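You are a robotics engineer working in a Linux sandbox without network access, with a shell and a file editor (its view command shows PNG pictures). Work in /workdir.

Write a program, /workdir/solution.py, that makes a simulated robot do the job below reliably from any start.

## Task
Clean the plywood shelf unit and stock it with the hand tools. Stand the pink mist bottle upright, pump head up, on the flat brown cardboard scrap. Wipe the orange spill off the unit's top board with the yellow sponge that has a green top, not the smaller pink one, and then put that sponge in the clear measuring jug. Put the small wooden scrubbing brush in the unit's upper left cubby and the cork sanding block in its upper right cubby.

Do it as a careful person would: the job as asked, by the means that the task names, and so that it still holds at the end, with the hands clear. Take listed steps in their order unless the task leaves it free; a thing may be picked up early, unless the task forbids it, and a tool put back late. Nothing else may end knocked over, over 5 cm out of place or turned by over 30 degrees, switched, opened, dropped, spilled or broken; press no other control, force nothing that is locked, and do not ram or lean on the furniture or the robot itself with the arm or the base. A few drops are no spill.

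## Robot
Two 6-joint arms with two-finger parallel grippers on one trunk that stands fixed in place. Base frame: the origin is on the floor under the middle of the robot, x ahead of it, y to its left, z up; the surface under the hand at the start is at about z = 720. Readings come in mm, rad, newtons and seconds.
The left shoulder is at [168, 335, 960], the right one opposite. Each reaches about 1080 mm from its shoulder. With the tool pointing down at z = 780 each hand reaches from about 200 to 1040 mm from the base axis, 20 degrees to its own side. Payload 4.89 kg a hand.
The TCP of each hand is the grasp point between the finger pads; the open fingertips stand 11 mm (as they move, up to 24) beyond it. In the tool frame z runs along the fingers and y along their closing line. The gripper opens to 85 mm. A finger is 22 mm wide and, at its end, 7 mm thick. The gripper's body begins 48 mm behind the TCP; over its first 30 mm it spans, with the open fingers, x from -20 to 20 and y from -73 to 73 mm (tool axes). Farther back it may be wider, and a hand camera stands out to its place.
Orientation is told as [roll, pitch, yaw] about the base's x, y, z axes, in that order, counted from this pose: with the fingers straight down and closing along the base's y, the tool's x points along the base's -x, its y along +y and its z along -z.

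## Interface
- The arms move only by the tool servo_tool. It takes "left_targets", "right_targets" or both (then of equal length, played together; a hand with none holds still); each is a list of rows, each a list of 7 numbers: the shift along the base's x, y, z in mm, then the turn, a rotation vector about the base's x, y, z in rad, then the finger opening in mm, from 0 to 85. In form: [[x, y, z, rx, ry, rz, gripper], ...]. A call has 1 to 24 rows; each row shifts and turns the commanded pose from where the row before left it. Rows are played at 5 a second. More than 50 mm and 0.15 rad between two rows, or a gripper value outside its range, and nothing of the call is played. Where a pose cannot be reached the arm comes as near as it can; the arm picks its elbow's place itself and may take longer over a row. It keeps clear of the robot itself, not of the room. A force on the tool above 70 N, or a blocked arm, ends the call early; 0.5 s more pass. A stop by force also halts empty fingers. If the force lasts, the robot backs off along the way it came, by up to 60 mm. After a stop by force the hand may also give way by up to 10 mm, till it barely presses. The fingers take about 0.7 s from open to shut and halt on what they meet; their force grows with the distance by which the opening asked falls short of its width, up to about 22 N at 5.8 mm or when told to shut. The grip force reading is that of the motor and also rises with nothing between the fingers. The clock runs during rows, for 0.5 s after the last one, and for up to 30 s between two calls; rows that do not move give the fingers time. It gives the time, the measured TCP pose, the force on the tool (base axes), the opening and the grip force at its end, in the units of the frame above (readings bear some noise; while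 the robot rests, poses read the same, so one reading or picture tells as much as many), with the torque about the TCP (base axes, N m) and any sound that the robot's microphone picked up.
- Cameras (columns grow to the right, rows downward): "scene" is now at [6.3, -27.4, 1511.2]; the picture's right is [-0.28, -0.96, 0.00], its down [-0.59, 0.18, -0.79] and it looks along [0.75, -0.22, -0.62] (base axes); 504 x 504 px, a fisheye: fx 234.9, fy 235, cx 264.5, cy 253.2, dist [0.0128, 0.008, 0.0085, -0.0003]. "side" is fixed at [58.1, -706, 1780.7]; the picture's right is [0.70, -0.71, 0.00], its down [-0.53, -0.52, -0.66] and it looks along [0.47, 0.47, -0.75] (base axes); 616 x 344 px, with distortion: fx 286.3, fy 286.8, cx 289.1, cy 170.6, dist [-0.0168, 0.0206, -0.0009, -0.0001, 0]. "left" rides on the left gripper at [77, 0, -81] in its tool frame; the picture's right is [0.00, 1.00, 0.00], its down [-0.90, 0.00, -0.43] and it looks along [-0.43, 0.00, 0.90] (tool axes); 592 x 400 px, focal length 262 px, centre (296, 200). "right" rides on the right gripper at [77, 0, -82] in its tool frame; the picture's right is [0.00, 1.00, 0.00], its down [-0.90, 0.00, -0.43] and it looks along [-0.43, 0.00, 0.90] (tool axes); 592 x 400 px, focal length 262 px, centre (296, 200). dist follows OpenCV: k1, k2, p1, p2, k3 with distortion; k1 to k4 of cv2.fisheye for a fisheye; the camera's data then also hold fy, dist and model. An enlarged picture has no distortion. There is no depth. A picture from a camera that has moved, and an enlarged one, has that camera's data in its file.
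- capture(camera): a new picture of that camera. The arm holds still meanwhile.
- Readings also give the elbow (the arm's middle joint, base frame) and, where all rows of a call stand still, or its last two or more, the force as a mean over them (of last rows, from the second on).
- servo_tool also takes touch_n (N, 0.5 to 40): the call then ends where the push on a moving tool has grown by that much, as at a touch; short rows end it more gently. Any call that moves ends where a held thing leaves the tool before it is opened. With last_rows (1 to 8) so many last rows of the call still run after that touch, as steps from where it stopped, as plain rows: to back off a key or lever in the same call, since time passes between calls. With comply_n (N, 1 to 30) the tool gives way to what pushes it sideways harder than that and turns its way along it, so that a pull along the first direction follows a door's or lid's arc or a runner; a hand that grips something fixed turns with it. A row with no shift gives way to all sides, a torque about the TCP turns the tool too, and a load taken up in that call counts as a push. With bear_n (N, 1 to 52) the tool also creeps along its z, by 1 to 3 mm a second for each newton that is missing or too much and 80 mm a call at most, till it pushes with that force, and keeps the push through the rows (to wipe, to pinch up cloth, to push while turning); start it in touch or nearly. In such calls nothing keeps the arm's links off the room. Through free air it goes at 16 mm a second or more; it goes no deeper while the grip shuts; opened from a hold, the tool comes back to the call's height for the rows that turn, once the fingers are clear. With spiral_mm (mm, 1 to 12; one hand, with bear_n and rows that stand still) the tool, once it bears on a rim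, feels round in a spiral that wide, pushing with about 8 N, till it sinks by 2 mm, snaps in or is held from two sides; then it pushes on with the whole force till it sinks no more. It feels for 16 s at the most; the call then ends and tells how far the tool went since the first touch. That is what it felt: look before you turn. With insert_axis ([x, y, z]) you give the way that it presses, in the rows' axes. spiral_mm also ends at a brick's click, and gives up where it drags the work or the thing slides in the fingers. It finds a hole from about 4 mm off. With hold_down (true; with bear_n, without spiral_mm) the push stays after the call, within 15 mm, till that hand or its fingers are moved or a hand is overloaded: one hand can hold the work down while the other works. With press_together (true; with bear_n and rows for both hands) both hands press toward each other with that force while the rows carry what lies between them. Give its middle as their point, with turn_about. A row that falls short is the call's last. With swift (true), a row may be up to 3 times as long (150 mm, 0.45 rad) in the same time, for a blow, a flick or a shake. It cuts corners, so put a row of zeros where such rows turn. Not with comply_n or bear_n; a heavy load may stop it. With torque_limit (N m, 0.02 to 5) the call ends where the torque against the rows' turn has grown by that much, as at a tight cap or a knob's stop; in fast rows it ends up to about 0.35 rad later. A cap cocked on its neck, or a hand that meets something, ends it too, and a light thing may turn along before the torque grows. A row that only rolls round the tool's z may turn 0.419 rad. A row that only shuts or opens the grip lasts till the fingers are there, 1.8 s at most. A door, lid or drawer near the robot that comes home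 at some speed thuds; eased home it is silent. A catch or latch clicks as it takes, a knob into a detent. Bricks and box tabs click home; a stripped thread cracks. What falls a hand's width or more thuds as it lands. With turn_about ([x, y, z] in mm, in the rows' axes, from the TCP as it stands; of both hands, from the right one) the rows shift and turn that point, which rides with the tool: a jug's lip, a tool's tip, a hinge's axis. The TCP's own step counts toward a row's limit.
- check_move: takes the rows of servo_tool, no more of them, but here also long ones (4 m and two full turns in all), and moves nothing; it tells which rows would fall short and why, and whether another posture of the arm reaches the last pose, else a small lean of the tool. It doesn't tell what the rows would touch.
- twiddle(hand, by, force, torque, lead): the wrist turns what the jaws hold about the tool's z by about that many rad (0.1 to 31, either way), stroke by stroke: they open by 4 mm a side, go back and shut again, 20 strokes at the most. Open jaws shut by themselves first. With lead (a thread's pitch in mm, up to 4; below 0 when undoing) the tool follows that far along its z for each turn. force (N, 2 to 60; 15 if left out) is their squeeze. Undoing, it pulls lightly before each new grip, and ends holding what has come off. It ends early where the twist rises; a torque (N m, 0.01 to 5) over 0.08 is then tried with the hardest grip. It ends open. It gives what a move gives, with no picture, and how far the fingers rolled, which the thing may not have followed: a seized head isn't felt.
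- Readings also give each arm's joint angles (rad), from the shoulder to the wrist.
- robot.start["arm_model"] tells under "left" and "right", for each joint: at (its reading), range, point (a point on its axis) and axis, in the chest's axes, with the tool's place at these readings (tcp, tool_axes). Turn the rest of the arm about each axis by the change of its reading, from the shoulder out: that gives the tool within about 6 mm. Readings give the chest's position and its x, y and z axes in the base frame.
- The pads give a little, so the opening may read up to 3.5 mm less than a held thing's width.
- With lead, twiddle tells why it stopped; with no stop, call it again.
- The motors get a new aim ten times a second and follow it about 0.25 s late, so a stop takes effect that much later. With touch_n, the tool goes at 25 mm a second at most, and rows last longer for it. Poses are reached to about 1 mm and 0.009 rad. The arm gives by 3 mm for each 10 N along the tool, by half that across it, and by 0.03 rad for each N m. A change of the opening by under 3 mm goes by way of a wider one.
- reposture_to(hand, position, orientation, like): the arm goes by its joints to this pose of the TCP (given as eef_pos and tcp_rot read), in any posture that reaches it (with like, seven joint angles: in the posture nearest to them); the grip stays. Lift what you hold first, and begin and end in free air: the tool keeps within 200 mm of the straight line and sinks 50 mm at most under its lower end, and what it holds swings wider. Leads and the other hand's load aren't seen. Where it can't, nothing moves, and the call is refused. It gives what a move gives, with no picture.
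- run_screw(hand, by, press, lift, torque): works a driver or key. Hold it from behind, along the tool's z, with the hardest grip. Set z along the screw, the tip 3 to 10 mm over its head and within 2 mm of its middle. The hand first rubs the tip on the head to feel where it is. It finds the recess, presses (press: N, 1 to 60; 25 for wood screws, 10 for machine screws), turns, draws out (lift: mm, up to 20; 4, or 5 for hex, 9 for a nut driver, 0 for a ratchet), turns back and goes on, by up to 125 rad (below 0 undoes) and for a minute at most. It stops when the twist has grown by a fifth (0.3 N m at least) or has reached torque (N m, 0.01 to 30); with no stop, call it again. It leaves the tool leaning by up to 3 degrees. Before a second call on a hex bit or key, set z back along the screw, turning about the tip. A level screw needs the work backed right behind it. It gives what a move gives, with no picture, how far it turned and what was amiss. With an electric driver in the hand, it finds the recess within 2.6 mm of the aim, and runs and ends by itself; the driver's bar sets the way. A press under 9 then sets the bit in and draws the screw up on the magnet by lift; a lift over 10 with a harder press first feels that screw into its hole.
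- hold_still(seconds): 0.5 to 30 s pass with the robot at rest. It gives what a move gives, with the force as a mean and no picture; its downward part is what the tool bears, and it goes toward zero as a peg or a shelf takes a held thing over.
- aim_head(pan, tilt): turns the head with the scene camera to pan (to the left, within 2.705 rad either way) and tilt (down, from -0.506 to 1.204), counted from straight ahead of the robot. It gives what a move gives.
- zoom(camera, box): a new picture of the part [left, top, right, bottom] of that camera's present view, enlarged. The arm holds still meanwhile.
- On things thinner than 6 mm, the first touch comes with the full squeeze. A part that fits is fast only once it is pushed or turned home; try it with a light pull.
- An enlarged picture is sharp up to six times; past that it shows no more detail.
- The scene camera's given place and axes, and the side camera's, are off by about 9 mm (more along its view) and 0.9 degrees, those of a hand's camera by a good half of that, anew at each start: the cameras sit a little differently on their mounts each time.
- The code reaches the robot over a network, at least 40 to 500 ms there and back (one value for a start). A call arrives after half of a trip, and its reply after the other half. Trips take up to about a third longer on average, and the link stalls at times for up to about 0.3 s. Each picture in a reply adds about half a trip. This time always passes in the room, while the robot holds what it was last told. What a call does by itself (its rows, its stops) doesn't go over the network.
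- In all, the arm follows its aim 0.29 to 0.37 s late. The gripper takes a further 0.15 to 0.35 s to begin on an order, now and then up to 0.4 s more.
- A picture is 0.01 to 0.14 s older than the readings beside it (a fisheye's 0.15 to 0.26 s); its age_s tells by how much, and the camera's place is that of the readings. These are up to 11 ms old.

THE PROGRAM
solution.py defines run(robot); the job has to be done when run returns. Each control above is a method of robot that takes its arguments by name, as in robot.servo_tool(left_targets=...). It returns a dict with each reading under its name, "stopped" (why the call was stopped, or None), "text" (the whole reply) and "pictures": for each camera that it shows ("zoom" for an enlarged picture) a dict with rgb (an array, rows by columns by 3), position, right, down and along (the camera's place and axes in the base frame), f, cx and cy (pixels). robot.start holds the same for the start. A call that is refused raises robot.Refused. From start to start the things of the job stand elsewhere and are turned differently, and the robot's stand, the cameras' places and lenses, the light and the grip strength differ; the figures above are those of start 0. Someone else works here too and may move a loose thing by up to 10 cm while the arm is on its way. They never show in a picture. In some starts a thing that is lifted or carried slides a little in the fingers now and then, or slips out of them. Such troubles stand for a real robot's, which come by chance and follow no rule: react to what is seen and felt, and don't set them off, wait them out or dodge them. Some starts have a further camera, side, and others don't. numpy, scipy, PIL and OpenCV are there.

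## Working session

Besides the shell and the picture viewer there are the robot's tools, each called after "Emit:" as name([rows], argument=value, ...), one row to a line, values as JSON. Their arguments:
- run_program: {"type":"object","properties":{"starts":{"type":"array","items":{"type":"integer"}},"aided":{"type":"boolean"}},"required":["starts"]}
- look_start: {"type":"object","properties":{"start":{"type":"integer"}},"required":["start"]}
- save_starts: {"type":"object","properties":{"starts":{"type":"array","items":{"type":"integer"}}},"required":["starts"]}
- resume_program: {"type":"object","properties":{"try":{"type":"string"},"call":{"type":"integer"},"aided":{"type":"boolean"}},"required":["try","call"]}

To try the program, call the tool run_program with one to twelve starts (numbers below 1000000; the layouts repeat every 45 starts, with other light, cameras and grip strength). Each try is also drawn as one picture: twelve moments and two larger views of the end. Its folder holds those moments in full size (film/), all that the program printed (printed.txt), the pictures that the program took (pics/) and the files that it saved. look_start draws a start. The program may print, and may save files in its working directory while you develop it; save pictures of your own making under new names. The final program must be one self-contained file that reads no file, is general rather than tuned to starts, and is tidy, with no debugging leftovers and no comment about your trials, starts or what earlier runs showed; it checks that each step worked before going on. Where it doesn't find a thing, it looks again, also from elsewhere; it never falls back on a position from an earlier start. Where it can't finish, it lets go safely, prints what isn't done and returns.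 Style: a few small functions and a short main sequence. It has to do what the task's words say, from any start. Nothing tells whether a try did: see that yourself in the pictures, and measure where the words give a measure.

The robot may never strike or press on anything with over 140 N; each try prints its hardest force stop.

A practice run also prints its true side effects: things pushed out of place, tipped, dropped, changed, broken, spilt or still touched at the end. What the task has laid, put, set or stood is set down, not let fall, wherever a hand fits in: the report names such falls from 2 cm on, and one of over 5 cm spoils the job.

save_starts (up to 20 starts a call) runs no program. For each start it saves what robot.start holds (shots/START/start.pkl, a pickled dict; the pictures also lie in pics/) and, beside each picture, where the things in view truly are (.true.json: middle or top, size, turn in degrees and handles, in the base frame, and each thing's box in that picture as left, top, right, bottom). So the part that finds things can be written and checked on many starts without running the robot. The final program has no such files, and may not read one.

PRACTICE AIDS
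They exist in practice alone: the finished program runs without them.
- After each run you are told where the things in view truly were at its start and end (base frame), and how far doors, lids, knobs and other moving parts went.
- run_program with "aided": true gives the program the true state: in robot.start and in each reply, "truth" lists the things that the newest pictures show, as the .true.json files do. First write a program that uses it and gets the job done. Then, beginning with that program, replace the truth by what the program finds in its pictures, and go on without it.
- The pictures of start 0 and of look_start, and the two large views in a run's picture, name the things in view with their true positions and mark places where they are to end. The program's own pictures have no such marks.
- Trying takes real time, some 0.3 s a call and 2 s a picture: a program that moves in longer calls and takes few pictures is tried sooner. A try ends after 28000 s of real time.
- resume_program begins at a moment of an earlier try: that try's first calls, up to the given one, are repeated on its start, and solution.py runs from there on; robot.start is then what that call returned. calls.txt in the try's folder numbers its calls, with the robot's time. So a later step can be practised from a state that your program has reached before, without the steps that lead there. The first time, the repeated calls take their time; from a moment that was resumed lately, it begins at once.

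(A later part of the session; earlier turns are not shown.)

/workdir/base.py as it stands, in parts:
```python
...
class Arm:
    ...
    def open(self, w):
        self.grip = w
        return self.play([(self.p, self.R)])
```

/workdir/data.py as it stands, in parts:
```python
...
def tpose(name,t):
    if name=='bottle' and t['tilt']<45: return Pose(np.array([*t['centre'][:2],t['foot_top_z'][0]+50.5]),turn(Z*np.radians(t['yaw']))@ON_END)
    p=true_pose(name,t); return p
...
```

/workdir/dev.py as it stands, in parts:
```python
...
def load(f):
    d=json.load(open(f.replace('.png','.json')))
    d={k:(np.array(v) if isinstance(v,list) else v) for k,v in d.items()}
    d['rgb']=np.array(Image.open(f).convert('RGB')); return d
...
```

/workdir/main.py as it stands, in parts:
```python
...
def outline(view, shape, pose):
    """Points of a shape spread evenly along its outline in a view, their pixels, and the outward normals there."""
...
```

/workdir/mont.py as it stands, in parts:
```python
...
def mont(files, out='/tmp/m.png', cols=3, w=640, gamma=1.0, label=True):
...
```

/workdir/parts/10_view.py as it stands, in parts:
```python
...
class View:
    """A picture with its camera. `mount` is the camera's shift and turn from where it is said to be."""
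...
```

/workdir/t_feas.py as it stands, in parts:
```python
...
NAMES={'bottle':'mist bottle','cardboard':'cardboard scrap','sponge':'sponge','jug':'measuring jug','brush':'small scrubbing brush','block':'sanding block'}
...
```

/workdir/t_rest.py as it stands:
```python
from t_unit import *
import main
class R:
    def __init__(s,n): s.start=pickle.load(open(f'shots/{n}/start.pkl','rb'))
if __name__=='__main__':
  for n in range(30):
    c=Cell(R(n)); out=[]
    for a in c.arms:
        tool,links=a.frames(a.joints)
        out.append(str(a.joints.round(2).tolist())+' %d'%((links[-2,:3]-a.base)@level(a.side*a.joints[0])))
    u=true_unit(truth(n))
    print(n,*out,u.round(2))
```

```bash
cd /workdir; cat parts/70_plans.py parts/80_moves.py parts/90_job.py
```

```text
# ---------------------------------------------------------------- planning grips and ways
# A grip is the tool's pose in the thing's frame. A way is a list of the thing's poses, from free air to its place.

def backed(pose, by):
    return pose.moved(-by * pose.axes[:, 2])


def grips_on(name, offsets, leans, camera_over=(False,)):
    """Grips across a lying thing, `offset` short of its middle, with the fingertips just over what it lies on."""
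    fingers = hand_balls(SOFT.get(name, SIZES[name][1]))
    fingers = fingers[fingers[:, 2] > 0]
    grips = []
    for offset, lean, over in ranked(offsets, leans, camera_over):
        axes = tool_axes(0, lean, over)
        height = 3.5 - (fingers[:, :3] @ axes[2] - fingers[:, 3]).min()
        grips.append(Pose(np.array([-offset, 0, height - SIZES[name][2] / 2]), axes))
    return grips


GRIPS = {"bottle": grips_on("bottle", [21], [1.05, 0.87], [False, True]), "brush": grips_on("brush", [24], [0.87]),
         "sponge": grips_on("sponge", [22], [0.85, 0.95, 1.1], [True]), "block": grips_on("block", [26], [0.85])}


def way_in(name, pose, grip):
    """The tool's poses from free air to its grip on a thing."""
    grasp = pose.then(grip)
    balls = placed(backed(grasp, 150), laden(name, grip))
    rise = max(40, CRUISE + 20 - (balls[:, 2] - balls[:, 3]).min())
    return [backed(grasp, 150).moved(Z * rise), backed(grasp, 65).moved(Z * 40), grasp]


def best(options, room, enough, least):
    """The first option with enough room, else the roomiest that has the least room needed, else None."""
    choice = None
    for option in options:
        gap = room(option)
        if gap >= enough:
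            return option
        if gap > least:
            choice, least = option, gap
    return choice


def room_to_grasp(cell, name, arm, grip, face):
    return cell.room_along(arm, way_in(name, face, grip), hand_balls(wide_for(name)), cell.obstacles(but=name))


def grasp_for(cell, name, pose, holds, least, enough=9):
    """Of the holds (arm, grip), one with room to take the thing at this pose: the arm, the grip and the thing's face."""
    options = ((*hold, face) for hold in holds for face in faces(name, pose))
    return best(options, lambda option: room_to_grasp(cell, name, *option), enough, least)


def way_for(cell, name, arm, grip, ways):
    """Of the ways, one with room for the arm to carry the thing along it."""
    def room(way):
        return cell.room_along(arm, [pose.then(grip) for pose in way], laden(name, grip), cell.obstacles(but=name))

    return best(ways, room, 8, 3)


def headings_from(arm, at):
    return either_way(bearing(at - arm.base), 0.52, 6)


def ways_down(name, at, attitude, headings, short=0):
    """Ways that set a thing down on a spot from above; they begin `short` of it, from where the hand can see it."""
    rest = at + Z * height_of(name, attitude) / 2
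    return [[Pose(rest + shift, turn(Z * heading) @ attitude)
             for shift in (Z * (CRUISE - TABLE + 25) + short * level(heading), Z * 60, Z * 20)] for heading in headings]


def ways_onto_cardboard(cell, arm):
    at = cell.things["cardboard"].at + Z * SIZES["cardboard"][2] / 2
    return ways_down("bottle", at, ON_END, np.add(headings_from(arm, at), np.pi), 110)


def ways_into_cubby(cell, name, side):
    rest = np.array([SIZES[name][0] / 2 + 16, np.mean(CUBBIES[side]), SHELF + SIZES[name][2] / 2])
    return [[cell.unit.then(Pose.flat(*(rest + Y * aside - back * level(yaw) + Z * up), yaw))
             for back, up in ((190, 40), (90, 20 + high), (30, 5 + high), (0, high))]
            for high in (18, 12, 7) for yaw, aside in ranked(either_way(0, 0.17, 3), either_way(0, 8, 1))]


def ways_over_spill(cell, arm):
    """Strokes across the spill, there and back in lanes that overlap."""
    low, high = cell.spill.min(0), cell.spill.max(0)
    lanes = np.linspace(low[0] + 5, high[0] - 15, int((high[0] - low[0]) / 30) + 1)
    ends = np.clip([low[1] - 45, high[1] + 45], 85 - INNER, INNER - 85)[::arm.side]
    points = [(lane, end, BOARD + 30) for lane in lanes for end in (*ends, ends[0])]
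    points.insert(0, np.add(points[0], (-60, 0, 70)))
    return [[cell.unit.then(Pose.flat(*(point + 20 * level(yaw) - X * short), yaw)) for point in points]
            for short in (0, 10, 20) for yaw in either_way(0, 0.22, 4)]


def ways_over_jug(cell, arm):
    """Ways that bring the sponge, hanging by one end, to just over the jug's mouth, from where the hand can see it."""
    mouth = cell.things["jug"].at + Z * SIZES["jug"][2] / 2
    return [[Pose(mouth + shift, turn(Z * heading) @ turn(Y * 1.2))
             for shift in (Z * 110 + 190 * level(heading + side), Z * 70)]
            for heading in headings_from(arm, mouth) for side in (1.75 * arm.side, -1.75 * arm.side)]


def ways_aside(cell, name, holds):
    """Ways that set a thing on a bare spot before the unit, where one of the holds has room to take it."""
    spots = grid([-330, -260, -400, -190, -460], either_way(0, 70, 4), [TABLE])
    spots = cell.unit.place(spots[np.argsort(np.hypot(spots[:, 0] + 300, spots[:, 1]))])
    for spot in spots[gaps(np.column_stack([spots, np.full(len(spots), 65)]), cell.obstacles(but=name)) > 15]:
        for attitude in [FLAT] + [ON_END] * (name == "bottle"):
            for way in ways_down(name, spot, attitude, headings_from(holds[0][0], spot)[:5]):
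                if grasp_for(cell, name, way[-1].moved(-Z * 20), holds[:3], least=9):
                    yield from zip(*[faces(name, pose) for pose in way])
# ---------------------------------------------------------------- picking up and setting down

def must(stopped, doing):
    if stopped:
        raise Trouble(f"{doing}: {stopped}")


def check_hold(arm):
    if not arm.feels_something():
        raise Trouble(f"the {arm.held[0]} has left the fingers")


def withdraw(arm):
    """Go back the way that the hand came since it left free air."""
    trail = arm.trail[::-1]
    if trail:
        arm.line(*trail)
    arm.trail = []


def sighted(cell, name, arm, grip, face, tolerance):
    """The thing's face as the hand's camera now sees it; None unless it's close to the given one, with room to grasp it."""
    if look_again(cell, name, cell.look(arm.name)) > tolerance:
        return None
    face = min(faces(name, cell.things[name]), key=lambda other: apart(face, other))
    return face if room_to_grasp(cell, name, arm, grip, face) > 2 else None


def reach(cell, name, arm, grip, face):
    """Bring the open fingers around a thing, looking at it on the way in; False if it lies otherwise than planned.

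    Where the look from close by fails but the thing is then seen in the same place as before, it goes on without.
    """
    cell.travel(arm, way_in(name, face, grip)[0])
    arm.set_grip(wide_for(name))
    for wary in (True, False):
        face = sighted(cell, name, arm, grip, face, 25 if wary else 6)
        if face is None:
            return False
        must(arm.line(way_in(name, face, grip)[1], touch_n=10), f"reaching for the {name}")
        closer = sighted(cell, name, arm, grip, face, 12) if wary else face
        if closer:
            must(arm.line(closer.then(grip), touch_n=10), f"reaching for the {name}")
            return True
        withdraw(arm)
        cell.things[name] = face


def grasp(cell, name, arm, grip, face):
    if not reach(cell, name, arm, grip, face):
        return False
    del cell.things[name]
    arm.set_grip(SOFT.get(name, 0))
    if not arm.feels_something() or name not in SOFT and abs(arm.opening - SIZES[name][1]) > 7:
        arm.set_grip(wide_for(name))
        raise Trouble(f"the fingers didn't close on the {name} as planned")
    arm.held = name, grip
    return True


def lift(arm):
    """Raise what was just grasped and take it out to free air."""
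    must(arm.line(arm.pose.moved(Z * 10), *arm.trail[::-1], step=15), f"lifting the {arm.held[0]}")
    arm.trail = []
    check_hold(arm)


def carry(cell, arm, ways, target=None):
    """Take the held thing to the start of one of the ways to its place, and see that the target is still there."""
    name, grip = arm.held
    for _ in range(4):
        search(cell, *filter(None, [target]))
        way = way_for(cell, name, arm, grip, ways(cell, arm))
        if way is None:
            raise Trouble(f"there is no clear way for the {name}")
        cell.travel(arm, way[0].then(grip))
        check_hold(arm)
        if target is None or look_again(cell, target, cell.look(arm.name)) < 4:
            return [pose.then(grip) for pose in way]
    raise Trouble(f"the {target} wasn't seen to stay in one place")


def touch_down(arm, force):
    stopped = arm.play(between(arm.pose, arm.pose.moved(-Z * 35), 1.5), touch_n=force)
    check_hold(arm)
    if not stopped:
        raise Trouble(f"the {arm.held[0]} met nothing to rest on")


def let_go(cell, arm):
    (name, grip), arm.held = arm.held, None
    pose = arm.pose.then(grip.inverse())
    cell.things[name] = Pose(np.array([*pose.at[:2], level_under(name, pose) + height_of(name, pose.axes) / 2]), pose.axes)
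    arm.set_grip(wide_for(name))


def set_down(cell, arm, way):
    must(arm.line(*way[1:], touch_n=10), f"bringing the {arm.held[0]} to its place")
    arm.trail.append(way[-1])
    touch_down(arm, 4)
    let_go(cell, arm)
    withdraw(arm)


def holds_for(cell, name, ways, next_ways):
    """The holds (arm, grip) that can take a thing along one of the ways; first those that can go on with the next."""
    holds = [(arm, grip) for grip in GRIPS[name] for arm in cell.arms_for(ways(cell, cell.arms[0])[0][-1].at)
             if way_for(cell, name, arm, grip, ways(cell, arm))]
    if not holds:
        raise Trouble(f"no arm can bring the {name} to its place")
    return sorted(holds, key=lambda hold: bool(next_ways) and not way_for(cell, name, *hold, next_ways(cell, hold[0])))


def grasp_to_move(cell, name, holds):
    """Any grasp with which a thing can be taken to a bare spot, where there is room for one of the holds."""
    ways = list(islice(ways_aside(cell, name, holds), 30))
    grips = grips_on(name, [0], [0, 0.3, 0.6], [False, True]) + GRIPS[name]
    return grasp_for(cell, name, cell.things[name], (
        (arm, grip) for grip in grips for arm in (holds[0][0], cell.other(holds[0][0]))
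        if grasp_for(cell, name, cell.things[name], [(arm, grip)], 3) and way_for(cell, name, arm, grip, ways)), 3)


def fetch(cell, name, ways, next_ways=None):
    """Get a thing into a hand that can take it along one of the ways, and return that arm.

    Where no such hand has room to grasp it, it's taken from above and laid down elsewhere first.
    """
    for _ in range(10):
        holds, holder = holds_for(cell, name, ways, next_ways), cell.holder()
        if any(arm is holder and grip is holder.held[1] for arm, grip in holds):
            return holder
        if holder:
            set_down(cell, holder, carry(cell, holder, lambda *_: ways_aside(cell, name, holds)))
            continue
        search(cell, name)
        plan = grasp_for(cell, name, cell.things[name], holds, 8) or grasp_to_move(cell, name, holds)
        if plan is None:
            raise Trouble(f"no hand has room to take the {name}")
        if grasp(cell, name, *plan):
            lift(plan[0])
    raise Trouble(f"the {name} couldn't be picked up")


def recover(cell):
    """Bring the hands back to free air, and lay down what they still hold."""
    for arm in cell.arms:
        arm.play([arm.pose] * 3)
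        if arm.held and not arm.feels_something():
            name, arm.held = arm.held[0], None
            arm.set_grip(wide_for(name))
        withdraw(arm)
        if arm.held:
            name, grip = arm.held
            set_down(cell, arm, carry(cell, arm, lambda *_: ways_aside(cell, name, [(arm, grip)])))
# ---------------------------------------------------------------- the job

def draw_from_wall(cell):
    """The hand is too wide for a firm grip on a bottle beside a cubby's wall: draw it aside by its shoulder."""
    grips = grips_on("bottle", [61, 64], [1.2, 1.3, 1.05])
    for _ in range(4):
        search(cell, "bottle")
        pose = cell.things["bottle"]
        y = cell.unit.local(pose.at)[1]
        aside = np.mean(CUBBIES["left" if y > 0 else "right"]) - y
        if level_under("bottle", pose) != SHELF or abs(aside) < 20:
            return
        plan = grasp_for(cell, "bottle", pose, product(cell.arms_for(pose.at), grips), 3, enough=5)
        if plan and grasp(cell, "bottle", *plan):
            arm, shift = plan[0], cell.unit.axes @ [-8, 0.85 * aside, 0]
            trail = [pose.moved(shift) for pose in arm.trail]
            must(arm.line(arm.pose.moved(shift), step=5), "drawing the bottle from the wall")
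            let_go(cell, arm)
            arm.trail = trail
            withdraw(arm)
            inspect(cell, "bottle")


def stand_bottle(cell):
    search(cell, "cardboard")
    draw_from_wall(cell)
    arm = fetch(cell, "bottle", ways_onto_cardboard)
    set_down(cell, arm, carry(cell, arm, ways_onto_cardboard, "cardboard"))


def bottle_stands(cell):
    def on_cardboard(pose):
        return stands(pose) and np.all(np.abs(cell.things["cardboard"].local(pose.at)[:2]) < (36, 16))

    search(cell, "bottle", "cardboard")
    return on_cardboard(cell.things["bottle"]) and on_cardboard(inspect(cell, "bottle"))


def wipe_spill(cell):
    search(cell, "jug")
    arm = fetch(cell, "sponge", ways_over_spill, ways_over_jug)
    way = carry(cell, arm, ways_over_spill)
    must(arm.line(way[1]), "bringing the sponge to the board")
    touch_down(arm, 7)
    strokes = [pose.moved(Z * (arm.pose.at[2] - pose.at[2])) for pose in way[1:]]
    stopped = arm.line(*strokes, *strokes[::-1], step=12)
    arm.trail = [way[0], arm.pose.moved(Z * 25)]
    must(stopped, "wiping")
    withdraw(arm)


def board_is_clean(cell):
    """The first look finds the spill; later ones see what's left of it."""
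    first = cell.spill is None
    if not first and not len(cell.spill):
        return True
    low, high = ((0, -INNER), (DEPTH, INNER)) if first else (cell.spill.min(0) - 15, cell.spill.max(0) + 15)
    for view in views_of(cell, (70, 0, BOARD) if first else (*cell.spill.mean(0), BOARD)):
        spill = spill_in(cell, view, low, high)
        if spill is not None and (len(spill) > 20 or not first):
            cell.spill = spill if len(spill) > 3 else spill[:0]
            return not len(cell.spill)
    raise Trouble("the spill wasn't seen")


def put_sponge_in_jug(cell):
    """The hand doesn't fit into the jug: the sponge hangs into it from the fingertips, and is let go there."""
    arm = fetch(cell, "sponge", ways_over_jug)
    way = carry(cell, arm, ways_over_jug, "jug")
    rim = cell.things["jug"].at[2] + SIZES["jug"][2] / 2
    must(arm.line(way[1], touch_n=10), "bringing the sponge to the jug")
    must(arm.line(way[1].moved(Z * (rim - 15 - way[1].at[2])), step=4, touch_n=3), "lowering the sponge into the jug")
    arm.held = None
    arm.set_grip(74)
    withdraw(arm)


def sponge_is_in_jug(cell):
    search(cell, "jug")
    sponge = cell.things.get("sponge")
    if cell.holder() or sponge and np.linalg.norm(sponge.at - cell.things["jug"].at) > 70:
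        return False
    for view in islice(views_of(cell, (*cell.unit.local(cell.things["jug"].at)[:2], TABLE)), 2):
        if green_in_jug(cell, view):
            cell.things["sponge"] = Pose(cell.things["jug"].at - Z * 25, ON_END)
            return True
    return False


def stow(cell, name, side):
    def ways(cell, _):
        return ways_into_cubby(cell, name, side)

    arm = fetch(cell, name, ways)
    set_down(cell, arm, carry(cell, arm, ways))


def is_stowed(cell, name, side):
    def inside(pose):
        corners = cell.unit.local(pose.place(SHAPES[name]))
        return np.all((corners > (-3, CUBBIES[side][0] - 8, SHELF - 8)) & (corners < (DEPTH, CUBBIES[side][1] + 8, CEILING)))

    search(cell, name)
    return inside(cell.things[name]) and inside(inspect(cell, name))


def achieve(cell, act, is_done):
    """Act till the result is seen, a few times at most; tells whether it was."""
    for attempts_left in range(4, -1, -1):
        try:
            if is_done(cell):
                return True
            if attempts_left:
                act(cell)
        except (Trouble, cell.robot.Refused) as trouble:
            print("Trouble:", trouble)
            with suppress(Trouble, cell.robot.Refused):
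                recover(cell)
    return False


STEPS = {"the mist bottle stands on the cardboard": (stand_bottle, bottle_stands),
         "the spill is wiped off": (wipe_spill, board_is_clean),
         "the sponge is in the jug": (put_sponge_in_jug, sponge_is_in_jug),
         "the brush is in the left cubby": [partial(step, name="brush", side="left") for step in (stow, is_stowed)],
         "the block is in the right cubby": [partial(step, name="block", side="right") for step in (stow, is_stowed)]}


def run(robot):
    cell, undone = Cell(robot), list(STEPS)
    try:
        find_unit(cell)
        for arm in cell.arms:
            measure_unit(cell, arm)
        with suppress(Trouble):
            search(cell, *SIZES)
        for _ in range(2):  # the second round sees that all still holds
            undone = [goal for goal, step in STEPS.items() if not achieve(cell, *step)]
        for arm in cell.arms:
            cell.travel(arm, REST)
    except (Trouble, robot.Refused) as trouble:
        print("Trouble:", trouble)
    print("Not done: " + "; ".join(undone) if undone else "The job is done.")
```

```bash
cd /workdir; cat exp_run.py data.py; cat fake.py; ls runs runs/020_start45 runs/020_start56
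```

```text
"""runs main.run unchanged; logs what it sees against the truth (if aided)"""
import sys, time, traceback, pickle; sys.path.insert(0,'/workdir')
import main
from main import *
from t_feas import true_pose, NAMES
LOG=[]; rec=[]; G={}
def log(*a): LOG.append('%3d %3.0fs '%(G['r'].n,G['r'].clock)+' '.join(map(str,a)))
class Spy:
    def __init__(s,robot): s._r=robot; s.start=robot.start; s.Refused=robot.Refused; s.n=0; s.clock=0; s.truth={}; s.now={}
    def __getattr__(s,name):
        f=getattr(s._r,name)
        def call(**kw):
            r=f(**kw); s.n+=1; s.clock=r.get('clock',s.clock)
            if r.get('truth') is not None:
                s.now={t['name']:t for t in r['truth']}
                for k,n in NAMES.items():
                    h=G['c'].holder()
                    if n in s.now and n in s.truth and G.get('last')!=k and np.linalg.norm(np.subtract(s.now[n]['centre'],s.truth[n]['centre']))>3: log('   TRUTH',k,s.truth[n]['centre'],'->',s.now[n]['centre'],s.now[n].get('tilt'))
                s.truth.update(s.now)
            odd=[l for l in r['text'].split('\n') if l and not l.startswith(('clock','left_','right_','chest','head pan','left joints','right joints'))]
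            if name=='servo_tool' and (odd or r['stopped']): log('   ',' / '.join(odd)[:160], kw.get('touch_n',''))
            return r
        return call
def wrap(name,fmt):
    f=getattr(main,name)
    def g(*a,**k):
        r=f(*a,**k); t=fmt(r,*a,**k)
        if t: log(name,t)
        return r
    setattr(main,name,g)
def off(name,p):
    t=G['r'].truth.get(NAMES[name])
    if p is None or t is None: return 'none' if p is None else 'u%s'%G['c'].unit.local(p.at).round().astype(int).tolist()
    c=np.array(t['centre']) if name!='jug' else true_pose(name,t).at
    if name=='bottle' and t['tilt']<45: c=np.array([*c[:2],t['foot_top_z'][0]+50.5])
    d=(p.at-c).round().astype(int).tolist(); q=true_pose(name,t)
    return 'err%s %ddeg tilt%s'%(d,np.degrees(wrapped(p.heading-q.heading,2*np.pi if name in('jug','bottle') else np.pi)) if not stands(p) else 0,t.get('tilt',''))
def run(robot):
    robot=G['r']=Spy(robot)
    init=Cell.__init__; look=Cell.look
    def i2(c,r): G['c']=c; init(c,r)
    def l2(c,cam):
        v=look(c,cam); h=c.holder()
        if c.unit is not None and cam!='scene':
            rec.append(dict(pic=v.picture,cam=cam,truth=dict(robot.now),alltruth=dict(robot.truth),asked=[],held=h and (h.held[0],tuple(h.held[1]),tuple(h.pose)),
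                arms=[(a.joints,tuple(a.pose),a.opening) for a in c.arms],n=robot.n,things={k:tuple(p) for k,p in c.things.items()}))
        return v
    Cell.__init__=i2; Cell.look=l2
    def loc(r,c,name,view,expected=None):
        rec[-1]['asked'].append((name,expected and tuple(expected)))
        if sys._getframe(2).f_code.co_name=='look_again' or r is not None and (expected is None or shift_of(name,expected,r)>15):
            return '#%d %s %s%s %s'%(len(rec)-1,name,'new' if expected is None else 'shift%.0f'%shift_of(name,expected,r) if r else '', ' s%.2f'%agreement(view,tinted(view,name),name,r or expected),off(name,r))
    wrap('locate',loc)
    wrap('spill_in',lambda r,*a:'#%d %s'%(len(rec)-1,None if r is None else (len(r),r.min(0).tolist(),r.max(0).tolist()) if len(r) else 'clean'))
    wrap('green_in_jug',lambda r,*a:'#%d %s'%(len(rec)-1,r))
    def gr(r,c,name,arm,grip,face):
        if r: G['last']=name
        return '%s %s lean%.0f%s -> %s %.0fmm %.0fN'%(name,arm.name,np.degrees(np.arccos(-grip.axes[2,2])),'o' if grip.axes[2,0]>0 else '',r,arm.opening,arm.squeeze)
    wrap('grasp',gr)
    td=main.touch_down
    def t2(arm,force):
        z=arm.pose.at[2]; td(arm,force); log('touch_down after %.0fmm %.0fmm'%(z-arm.pose.at[2],arm.opening))
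    main.touch_down=t2
    wrap('achieve',lambda r,c,act,d:'%s %s'%(getattr(act,'__name__',None) or act.keywords['name'],r))
    main.print=lambda *a:(log('PRINT',*a),print(robot.n,*a))
    try: main.run(robot)
    except Exception: print(traceback.format_exc()[-900:])
    open('log.txt','w').write('\n'.join(LOG)+'\n')
    pickle.dump(dict(rec=rec,mounts=G['c'].mounts,unit=tuple(G['c'].unit)),open('rec.pkl','wb'))
from t_feas import *
def tpose(name,t):
    if name=='bottle' and t['tilt']<45: return Pose(np.array([*t['centre'][:2],t['foot_top_z'][0]+50.5]),turn(Z*np.radians(t['yaw']))@ON_END)
    p=true_pose(name,t); return p
def records(pattern):
    for d in sorted(glob.glob(f'runs/{pattern}')):
        try: r=pickle.load(open(d+'/rec.pkl','rb'))
        except FileNotFoundError: continue
        for i,x in enumerate(r['rec']):
            if x.get('tag')=='head': continue
            if isinstance(x['truth'],list): x['truth']={t['name']:t for t in x['truth']}; x['asked']=[(k,None) for k in NAMES]
            x['id']='%s:%d'%(d[5:].replace('_start','/'),i); x['view']=View(x['pic'],r['mounts'][x['cam']]); x['unit']=Pose(*r['unit']); x['mounts']=r['mounts']
            yield x
def crop(x,pts,img=None,size=300,pad=14):
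    px=x['view'].project(pts); c=(px.min(0)+px.max(0))/2; h=(px.max(0)-px.min(0)).max()/2+pad; k=size/2/h
    M=np.array([[k,0,size/2-k*c[0]],[0,k,size/2-k*c[1]]])
    a=cv2.warpAffine(x['pic']['rgb'] if img is None else img,M,(size,size),flags=cv2.INTER_CUBIC)
    return a,lambda p:p*k+M[:,2]
def poly(a,px,col=(0,255,0),closed=True): cv2.polylines(a,[np.round(np.clip(px,-3000,3000)*8).astype(np.int32)],closed,col,1,cv2.LINE_AA,3)
"""kinematic stand-in for the robot, for checking plans offline"""
from t_feas import *
import main, traceback, sys
class Fake:
    class Refused(Exception): pass
    def check_move(s,**k): return {'text':''}
def offline(n,verbose=False):
    c=true_cell(n); c.spill=np.array([[46,-26],[100,30.]]); log=[]
    c.look=lambda cam:None
    for a in c.arms:
        a.robot=Fake(); a.joints=REST.copy(); a.pose=a.frames(REST)[0]
        def play(poses,a=a,**o):
            if o.get('touch_n') in (4,7):
                poses=poses[:13]
            for p in poses:
                j=a.solve(p)
                if j is not None: a.joints=j
            a.pose=poses[-1]; a.opening=SIZES[a.gn][1] if a.grip<30 else a.grip
            return 'touch' if o.get('touch_n') in (4,7) else None
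        a.play=play
    main.look_again=lambda *a:0; main.locate=None; main.inspect=lambda *a:0
    main.Arm.feels_something=lambda a:True
    g0=main.__dict__.setdefault('_g0',main.grasp)
    def g(cell,name,arm,grip,face): arm.gn=name; log.append('%s:%s%.0f%s'%(name[:3],arm.name[0],np.degrees(np.arccos(-grip.axes[2,2])),'o' if grip.axes[2,0]>0 else '')); return g0(cell,name,arm,grip,face)
    s0=main.__dict__.setdefault('_s0',main.set_down)
    def sd(cell,arm,way):
        if way[-1].at[2]>940: log.append('up%.0f'%(way[-1].then(arm.held[1].inverse()).at[2]-SHELF-SIZES[arm.held[0]][2]/2))
        return s0(cell,arm,way)
    main.set_down=sd
    main.grasp=g; t=time.time()
    for f in (main.stand_bottle,main.wipe_spill,main.put_sponge_in_jug,lambda c:main.stow(c,'brush','left'),lambda c:main.stow(c,'block','right')):
        try: f(c)
        except (Trouble,StopIteration) as e:
            log.append('!!'+str(e))
            for a in c.arms: a.held=None; a.joints=REST.copy(); a.pose=a.frames(REST)[0]; a.trail=[]
    print(n,'%.0fs'%(time.time()-t),*log,flush=True)
if __name__=='__main__':
    for n in (map(int,sys.argv[1:]) if sys.argv[1:] else range(30)): offline(n)
runs:
003_start0
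004_start0
005_start0
006_start0
007_start0
008_start0
009_start0
009_start27
009_start4
009_start5
010_start27
011_start0
012_start1
012_start11
012_start16
012_start2
012_start20
012_start23
012_start27
012_start3
012_start4
012_start5
012_start6
012_start7
013_start11
013_start16
013_start4
013_start7
014_start0
015_start0
016_start0
017_start1
017_start11
017_start3
017_start5
017_start6
017_start7
018_start47
018_start53
018_start54
018_start55
018_start57
018_start58
018_start59
018_start60
019_start45
019_start56
020_start45
020_start56

runs/020_start45:
calls.txt
film
film.png
log.txt
pics
printed.txt
rec.pkl
solution.py

runs/020_start56:
calls.txt
film
film.png
log.txt
pics
printed.txt
rec.pkl
solution.py
```

```bash
cd /workdir; head -c 5000 runs/020_start56/log.txt; echo; echo ------; head -c 9000 runs/020_start45/log.txt; cat t_feas.py mont.py
```

```text
 30  56s locate #4 block new s1.00 err[0, 1, 0] 0deg tilt0
 30  56s locate #4 brush new s0.94 err[0, 0, 0] -5deg tilt0
 30  56s locate #4 cardboard new s0.99 err[0, 0, 0] 0deg tilt0
 35  66s locate #5 sponge new s1.00 err[1, 0, 0] 0deg tilt
 35  66s locate #5 jug new s0.87 err[1, 1, 0] -1deg tilt0
 41  78s locate #6 bottle new s0.90 err[1, 0, 0] 0deg tilt90
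 46  89s locate #7 bottle shift1 s0.90 err[1, 0, 0] 0deg tilt90
 48  94s locate #8 bottle shift1 s0.67 err[3, 0, 0] 0deg tilt90
 50 101s grasp bottle left lean69 -> True 35mm 42N
 57 116s locate #9 bottle shift3 s0.91 err[1, 0, 1] 0deg tilt90
 62 127s locate #10 bottle shift1 s0.90 err[1, 0, 1] 0deg tilt90
 64 131s locate #11 bottle shift1 s0.81 err[2, 1, 1] 0deg tilt90
 66 139s grasp bottle left lean60 -> True 37mm 41N
 71 152s locate #12 cardboard shift0 s1.00 err[0, 0, 0] 0deg tilt0
 73 166s     stopped in row 17 (left hand): the force on the tool changed by as much as was asked; the commanded pose now lies on the row's line, as far along as the tool go 4
 73 166s touch_down after 21mm 36mm
 79 180s locate #13 bottle shift3 s0.90 err[1, 0, -4] 0deg tilt0
 79 180s achieve stand_bottle True
 83 188s spill_in #14 (224, [51.0, -24.0], [96.0, 30.0])
 88 200s locate #15 sponge shift1 s1.00 err[0, 0, 0] 0deg tilt
 90 205s locate #16 sponge shift0 s1.00 err[0, 0, 0] 0deg tilt
 92 214s grasp sponge left lean17 -> True 25mm 18N
 97 232s     stopped in row 7 (left hand): the force on the tool changed by as much as was asked; the commanded pose now lies on the row's line, as far along as the tool got 4
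 97 232s touch_down after 3mm 24mm
104 247s locate #17 sponge shift1 s1.00 err[1, 0, 0] 0deg tilt
106 253s locate #18 sponge shift0 s1.00 err[1, 0, 0] 0deg tilt
108 262s grasp sponge left lean49o -> True 24mm 17N
115 288s     stopped in row 11 (left hand): the force on the tool changed by as much as was asked; the commanded pose now lies on the row's line, as far along as the tool go 7
115 288s touch_down after 6mm 24mm
124 319s spill_in #19 clean
124 319s achieve wipe_spill True
128 327s locate #20 jug  s0.00 none
163 393s PRINT Trouble: the jug wasn't found
169 412s     stopped in row 7 (left hand): the force on the tool changed by as much as was asked; the commanded pose now lies on the row's line, as far along as the tool got 4
169 412s touch_down after 8mm 24mm
180 431s locate #32 jug new s0.87 err[1, 1, 0] 0deg tilt0
184 438s locate #33 sponge shift1 s0.99 err[0, 1, 0] 0deg tilt
186 444s locate #34 sponge shift0 s0.96 err[0, 1, 0] 0deg tilt
188 453s grasp sponge right lean49o -> True 25mm 17N
193 464s locate #35 jug  s0.00 none
223 533s locate #43 jug new s0.65 err[0, -4, 0] -5deg tilt0
227 542s locate #44 jug  s0.00 none
264 623s PRINT Trouble: the jug wasn't found
271 644s     stopped in row 8 (right hand): the force on the tool changed by as much as was asked; the commanded pose now lies on the row's line, as far along as the tool go 4
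271 644s touch_down after 7mm 25mm
284 668s locate #56 jug new s0.86 err[2, 1, 0] -3deg tilt0
288 676s locate #57 sponge shift2 s1.00 err[1, 1, 0] 0deg tilt
290 682s locate #58 sponge shift1 s1.00 err[1, 0, 0] 0deg tilt
292 691s grasp sponge right lean49o -> True 25mm 17N
296 701s locate #59 jug  s0.00 none
333 782s PRINT Trouble: the jug wasn't found
340 803s     stopped in row 8 (right hand): the force on the tool changed by as much as was asked; the commanded pose now lies on the row's line, as far along as the tool go 4
340 803s touch_down after 7mm 24mm
353 826s locate #71 jug new s0.87 err[1, 1, 0] -1deg tilt0
357 834s locate #72 sponge shift1 s1.00 err[0, 1, 0] 0deg tilt
359 840s locate #73 sponge shift1 s1.00 err[0, 1, 0] 0deg tilt
361 849s grasp sponge right lean49o -> True 24mm 17N
366 861s locate #74 jug  s0.00 none
403 943s PRINT Trouble: the jug wasn't found
410 964s     stopped in row 9 (right hand): the force on the tool changed by as much as was asked; the commanded pose now lies on the row's line, as far along as the tool go 4
410 964s touch_down after 8mm 24mm
423 988s locate #86 jug new s0.87 err[1, 1, 0] -1deg tilt0
423 988s achieve put_sponge_in_jug False
429 1001s locate #87 brush shift4 s0.96 err[0, 0, 0] 0deg tilt0
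431 1006s locate #88 brush shift1 s0.98 err[0, 0, 0] 0deg tilt0
433 1015s grasp brush left lean0 -> True 36mm 42N
438 1036s     stopped in row 16 (left hand): the force on the tool changed by as much as was asked; the commanded pose now lies on the row's line, as far along as the tool go 4
438 1036s touch_down after 21mm 36mm
444 1046s locate #89 brush shift0 s1.00 err[1, 0, 0] 0deg tilt0
446 1052s locate #90 brush shift1 s0.98 err[1, 0, 0] 0deg tilt0
448 1059s grasp brush left lean50 -> True 36mm 41N
453 1080s     stopped in row 13 (left hand): the force on the tool changed by as much as was asked; the commanded pose now lies on the row's line, as far along as the tool go 4
453 1080s touch_down after 16mm 36mm
459 1093s locate #91 brush shift1 s0.88 err[1, 1, 0] 0deg tilt0
459 1093s achiev
------
 30  57s locate #4 block new s1.00 err[0, 0, 0] 0deg tilt0
 30  57s locate #4 brush new s1.00 err[0, 0, 0] 0deg tilt0
 30  57s locate #4 sponge new s1.00 err[1, 0, 0] 0deg tilt
 30  57s locate #4 cardboard new s1.00 err[0, 0, 0] 0deg tilt0
 35  67s locate #5 jug new s0.90 err[0, 2, 0] -1deg tilt0
 41  80s locate #6 bottle new s0.82 err[0, 0, 0] 0deg tilt90
 46  91s locate #7 bottle shift1 s0.89 err[0, 0, 0] 0deg tilt90
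 48  96s locate #8 bottle shift0 s0.68 err[0, 0, 0] 0deg tilt90
 50 104s grasp bottle left lean69 -> True 35mm 32N
 57 120s locate #9 bottle shift1 s0.91 err[0, 0, 1] 0deg tilt90
 62 130s locate #10 bottle shift1 s0.90 err[0, 0, 1] 0deg tilt90
 64 135s locate #11 bottle shift1 s0.82 err[1, -1, 1] 0deg tilt90
 66 143s grasp bottle left lean60 -> True 36mm 32N
 71 156s locate #12 cardboard shift0 s1.00 err[0, 1, 0] 0deg tilt0
 73 169s     stopped in row 14 (left hand): the force on the tool changed by as much as was asked; the commanded pose now lies on the row's line, as far along as the tool go 4
 73 169s touch_down after 19mm 36mm
 79 182s locate #13 bottle shift2 s0.92 err[3, 0, -4] 0deg tilt0
 79 182s achieve stand_bottle True
 85 195s spill_in #14 (221, [51.0, -21.0], [96.0, 30.0])
 90 208s locate #15 sponge shift3 s0.99 err[-1, 2, 0] 0deg tilt
 92 214s locate #16 sponge shift0 s0.98 err[-1, 2, 0] 0deg tilt
 94 224s    TRUTH sponge [436.0, -184.0, 736.0] -> [435.0, -181.0, 736.0] None
 94 224s grasp sponge right lean49o -> True 26mm 18N
101 249s     stopped in row 11 (right hand): the force on the tool changed by as much as was asked; the commanded pose now lies on the row's line, as far along as the tool g 7
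101 249s touch_down after 8mm 25mm
110 280s spill_in #17 clean
110 280s achieve wipe_spill True
116 301s locate #18 jug  s0.00 none
123 318s locate #20 jug new s0.78 err[1, 0, 0] -2deg tilt0
127 329s locate #21 jug  s0.00 none
134 346s locate #23 jug new s0.77 err[1, 0, 0] -3deg tilt0
138 356s locate #24 jug  s0.00 none
145 373s locate #26 jug new s0.80 err[1, 0, 0] -2deg tilt0
149 384s locate #27 jug  s0.00 none
149 384s PRINT Trouble: the jug wasn't seen to stay in one place
156 407s     stopped in row 10 (right hand): the force on the tool changed by as much as was asked; the commanded pose now lies on the row's line, as far along as the tool g 4
156 407s touch_down after 10mm 25mm
168 430s locate #29 jug new s0.90 err[-1, 2, 0] -1deg tilt0
172 438s locate #30 sponge shift2 s1.00 err[-1, 2, 0] 0deg tilt
174 444s locate #31 sponge shift1 s1.00 err[-1, 1, 0] 0deg tilt
176 454s grasp sponge right lean49o -> True 26mm 17N
181 466s locate #32 jug  s0.00 none
188 482s locate #34 jug new s0.79 err[1, 1, 0] 7deg tilt0
192 494s locate #35 jug  s0.00 none
199 510s locate #37 jug new s0.76 err[1, 0, 0] 8deg tilt0
203 521s locate #38 jug  s0.00 none
210 537s locate #40 jug new s0.77 err[1, 0, 0] -3deg tilt0
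214 548s locate #41 jug  s0.00 none
214 548s PRINT Trouble: the jug wasn't seen to stay in one place
221 571s     stopped in row 10 (right hand): the force on the tool changed by as much as was asked; the commanded pose now lies on the row's line, as far along as the tool g 4
221 571s touch_down after 10mm 25mm
233 594s locate #43 jug new s0.90 err[0, 2, 0] -3deg tilt0
237 601s locate #44 sponge shift1 s1.00 err[0, 2, 0] 0deg tilt
239 608s locate #45 sponge shift0 s1.00 err[-1, 2, 0] 0deg tilt
241 617s grasp sponge right lean49o -> True 26mm 17N
246 629s locate #46 jug  s0.10 none
253 646s locate #48 jug new s0.76 err[1, 0, 0] -4deg tilt0
257 657s locate #49 jug  s0.00 none
264 673s locate #51 jug new s0.79 err[1, 1, 0] 8deg tilt0
268 684s locate #52 jug  s0.00 none
275 700s locate #54 jug new s0.77 err[1, 0, 0] -3deg tilt0
279 712s locate #55 jug  s0.00 none
279 712s PRINT Trouble: the jug wasn't seen to stay in one place
286 734s     stopped in row 10 (right hand): the force on the tool changed by as much as was asked; the commanded pose now lies on the row's line, as far along as the tool g 4
286 734s touch_down after 10mm 25mm
298 757s locate #57 jug new s0.87 err[-1, 2, 0] -5deg tilt0
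302 765s locate #58 sponge shift2 s1.00 err[0, 1, 0] 0deg tilt
304 772s locate #59 sponge shift1 s1.00 err[-1, 1, 0] 0deg tilt
306 781s grasp sponge right lean49o -> True 25mm 17N
311 794s locate #60 jug  s0.00 none
318 810s locate #62 jug new s0.77 err[1, 0, 0] -2deg tilt0
322 821s locate #63 jug  s0.03 none
329 838s locate #65 jug new s0.78 err[1, 0, 0] -3deg tilt0
333 848s locate #66 jug  s0.00 none
340 865s locate #68 jug new s0.79 err[1, 0, 0] 0deg tilt0
344 876s locate #69 jug  s0.00 none
344 876s PRINT Trouble: the jug wasn't seen to stay in one place
351 899s     stopped in row 10 (right hand): the force on the tool changed by as much as was asked; the commanded pose now lies on the row's line, as far along as the tool g 4
351 899s touch_down after 11mm 25mm
363 922s locate #71 jug new s0.89 err[-1, 2, 0] -3deg tilt0
363 922s achieve put_sponge_in_jug False
369 934s locate #72 brush shift1 s1.00 err[-1, 0, 0] 0deg tilt0
371 939s locate #73 brush shift0 s1.00 err[-1, 0, 0] 0deg tilt0
373 947s grasp brush left lean0 -> True 36mm 33N
378 965s     stopped in row 15 (left hand): the force on the tool changed by as much as was asked; the commanded pose now lies on the row's line, as far along as the tool go 4
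378 965s touch_down after 18mm 36mm
387 986s locate #74 brush shift1 s1.00 err[1, 1, 0] 0deg tilt0
389 992s locate #75 brush shift0 s0.98 err[1, 1, 0] 0deg tilt0
391 1001s grasp brush right lean50 -> True 36mm 33N
392 1004s    TRUTH block [509.0, -55.0, 735.0] -> [507.0, -72.0, 735.0] 0
392 1004s     stopped in row 14 (right hand): the held thing left the tool; the commanded pose is now the measured one 
392 1004s PRINT Trouble: lifting the brush: stopped in row 14 (right hand): the held thing left the tool; the commanded pose is now the measured one
402 1026s locate #76 brush new s0.81 err[0, 1, -1] 0deg tilt90
406 1034s locate #77 brush shift3 s0.68 err[-1, 2, -1] -1deg tilt90
408 1041s locate #78 brush  s0.46 none
410 1044s locate #79 brush shift1 s0.63 err[-1, 3, -1] -1deg tilt90
413 1058s grasp brush left lean50 -> True 34mm 32N
419 1083s     stopped in row 10 (left hand): the force on the tool changed by as much as was asked; the commanded pose now lies on the row's line, as far along as the tool go 4
419 1083s touch_down after 10mm 34mm
425 1096s locate #80 brush  s0.46 none
432 1114s locate #81 brush  s0.43 none
483 1212s PRINT Trouble: the brush wasn't found
535 1309s PRINT Trouble: the brush wasn't found
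587 1406s PRINT Trouble: the brush wasn't found
589 1410s achieve brush False
593 1417s locate #112 block shift11 s0.66 err[0, 12, 0] 0deg tilt0
595 1423s locate #113 block shift7 s0.81 err[0, 6, 0] 0deg tilt0
597 1431s grasp block right lean49 -> True 62mm 33N
602 1452s     stopped in row 4 (right hand): the force on the tool changed by as much as was asked; the commanded pose now lies on the row's line, as far along as the tool go 4
602 1452s touch_down after 1mm 62mm
608 1466s locate #114 block shift5 s0.80 err[2, 1, 1] 0deg tilt0
608 1466s achieve block True
614 1478s locate #115 bottle shift1 s0.91 err[3, 0, -4] 0deg tilt0
614 1478s achieve stand_bottle True
614 1478s achieve wipe_spill True
620 1490s locate #116 sponge shift2 s1.00 err[-1, 1, 0] 0deg tilt
622 1496s locate #117 sponge shift0 s1.00 err[0, 1, 0] 0deg tilt
624 1506s    TRUTH sponge [659.0, -13.0, 736.0] -> [661.0, -10.0, 736.0] None
624 1506s grasp sponge right lean49o -> True 25mm 18N
629 1519s locate #118 jug  s0.00 none
636 1535s locate #120 jug new s0.79 err[1, 0, 0] 0deg tilt0
640 1546s locate #121 jug  s0.00 none
647 1563s locate #123 jug new s0.77 err[1, 0, 0] 8deg tilt0
651 1574s locate #124 jug  s0.00 none
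658 1590s locate #126 jug new s0.77 err[1, 0, 0] -3deg tilt0
662 1601s locate #127 jug  s0.00 none
662 1601s PRINT Trouble: the jug wasn't seen to stay in one place
669 1625s     stopped in row 12 (right hand): the force on the tool changed by as much as was asked; the commanded pose now lies on the row's line, as far along as the tool g 4
669 1625s touch_down after 11mm 25mm
681 1647s locate #129 jug new s0.89 err[-1, 2, 0] -1deg tilt0
685 1655s locate #130 sponge shift3 s1.00 err[-1, 2, 0] 0deg tilt
687 1661s locate #131 sponge shift0 s1.00 err[0, 1, 0] 0deg tilt
689 1671s grasp sponge right lean49o -> True 25mm 18N
694 1684s locate #132 jug  s0.00 none
698 1694s locate #133 brush new s0.76 err[-95, -187, -1] -54deg tilt90
701 1700s locate #134 jug new s0.77 err[1, 0, 0] -2deg tilt0
705 1711s locate #135 jug  s0.00 none
712 1728s locate #137 jug new s0.77 err[1, 0, 0] 8deg tilt0
716 1738s locate #138 jug  s0.00 none
723 1755s locate #140 jug new s0.79 err[1, 0, 0] 8deg tilt0
727 1766s locate #141 jug  s0.02 none
727 1766s PRINT Trouble: the jug wasn't seen to stay in one place
734 1788s     stopped in row 9 (right hand): the force on the tool changed by as much as was asked; the commanded pose now lies on the row's line, as farfrom t_rest import *
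NAMES={'bottle':'mist bottle','cardboard':'cardboard scrap','sponge':'sponge','jug':'measuring jug','brush':'small scrubbing brush','block':'sanding block'}
def true_pose(name,t):
    c=np.array(t['centre'],float)
    if name=='sponge':
        k=np.array(t['corners']); a,b=k[1]-k[0],k[2]-k[1]
        h=bearing(a if np.linalg.norm(a[:2])>np.linalg.norm(b[:2]) else b); return Pose.flat(*c,h)
    h=np.radians(t['yaw'])
    if name=='bottle': return Pose.flat(*c,h+np.pi/2)
    if name=='jug': return Pose.flat(*(c-15*level(h)),h)
    return Pose.flat(*c,h)
def true_cell(n):
    c=Cell(R(n)); T=truth(n); u=true_unit(T); c.unit=Pose.flat(u[0],u[1],0,u[2])
    c.things={k:true_pose(k,T[v]) for k,v in NAMES.items() if v in T}
    return c
if __name__=='__main__':
  for n in range(30):
    c=true_cell(n); out=[]
    for name,side in (('brush','left'),('block','right')):
        s=''
        for a in c.arms:
            gs=grips_on(name,[18],[.78]); 
            g=[c.room_along(a,way_in(name,c.things[name].then(x).moved(Z*12)),hand_balls(85),c.obstacles(but=[name]),40) for x in gs]
            H=SIZES[name][2]/2; v=np.mean(CUBBIES[side])
            w=max(room_on(c,a,name,gs[0],[c.unit.then(Pose.flat(*(np.array([68,v,SHELF+H+up])-back*level(yaw)),yaw)) for back,up in ((170,30),(60,16),(0,8))]) for yaw in (0,.2,-.2,.4,-.4))
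            s+=' %s g%4.0f,%4.0f p%4.0f'%(a.name[0],*g,w)
        out.append(s)
    s=''
    for a in c.arms:
        gs=grips_on('sponge',[22],[.9,.78],[True])[:2]+grips_on('sponge',[22],[.78])
        g=[c.room_along(a,way_in('sponge',c.things['sponge'].then(x).moved(Z*12)),hand_balls(85),c.obstacles(but=['sponge']),40) for x in gs]
        w=[max(room_on(c,a,'sponge',gs[k],[c.unit.then(Pose.flat(u,v,BOARD+30,yaw)) for u,v in ((30,-50),(30,50),(90,50),(90,-50))]) for yaw in either_way(0,.25,4)) for k in (0,2)]
        j=max(room_on(c,a,'sponge',gs[0],[Pose(c.things['jug'].at+Z*up,turn(Z*h)@turn(Y*1.2)) for up in (200,140)]) for h in either_way(0,.5,6))
        s+=' %s g%4.0f,%4.0f w%4.0f,%4.0f j%4.0f'%(a.name[0],max(g[:2]),max(g[2:]),*w,j)
    print('%2d'%n,' |'.join(out+[s]).replace('-inf','   x'))
import sys, glob
from PIL import Image, ImageDraw
def mont(files, out='/tmp/m.png', cols=3, w=640, gamma=1.0, label=True):
    ims=[Image.open(f).convert('RGB') if isinstance(f,str) else Image.fromarray(f) for f in files]
    ims=[im.resize((w,int(im.height*w/im.width)),Image.LANCZOS) for im in ims]
    if gamma!=1: ims=[im.point(lambda v:255*(v/255)**gamma) for im in ims]
    rows=[ims[i:i+cols] for i in range(0,len(ims),cols)]
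    H=sum(max(i.height for i in r) for r in rows)
    W=Image.new('RGB',(w*cols,H)); y=0;k=0
    for r in rows:
        for j,im in enumerate(r):
            W.paste(im,(j*w,y))
            if label: ImageDraw.Draw(W).text((j*w+3,y+3),files[k].split('/')[-1] if isinstance(files[k],str) else str(k),fill=(255,255,0))
            k+=1
        y+=max(i.height for i in r)
    W.save(out)
if __name__=='__main__':
    import argparse
    a=argparse.ArgumentParser(); a.add_argument('f',nargs='+'); a.add_argument('-c',type=int,default=3); a.add_argument('-w',type=int,default=640); a.add_argument('-g',type=float,default=1.0); a.add_argument('-o',default='/tmp/m.png')
    a=a.parse_args(); mont(a.f,a.o,a.c,a.w,a.g)
```

```bash
cd /workdir; cat > t_show.py <<'EOF'
"""t_show.py RUN name idx... : records with a thing's true outline"""
from data import *
import sys, mont
run,name=sys.argv[1:3]; idx=list(map(int,sys.argv[3:]))
r=pickle.load(open(f'runs/{run}/rec.pkl','rb')); ims=[]
for i in idx:
    x=r['rec'][i]; v=View(x['pic'],r['mounts'][x['cam']]); a=np.ascontiguousarray(x['pic']['rgb']).copy()
    t=x['alltruth'].get(NAMES[name])
    if t and name!='none':
        _,px,_=outline(v,SHAPES[name],tpose(name,t)); 
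        for p in px: cv2.circle(a,(int(p[0]),int(p[1])),1,(255,0,0),-1)
    ims.append(a)
mont.mont(ims,cols=2 if len(ims)<=4 else 3,w=592 if len(ims)<=4 else 500)
EOF
OMP_NUM_THREADS=1 python -W ignore t_show.py 020_start45 jug 18 20 21 24; cp /tmp/m.png /tmp/m1.png; OMP_NUM_THREADS=1 python -W ignore t_show.py 020_start56 jug 20 21 22 23 35 43
```

```text
(no output)
```

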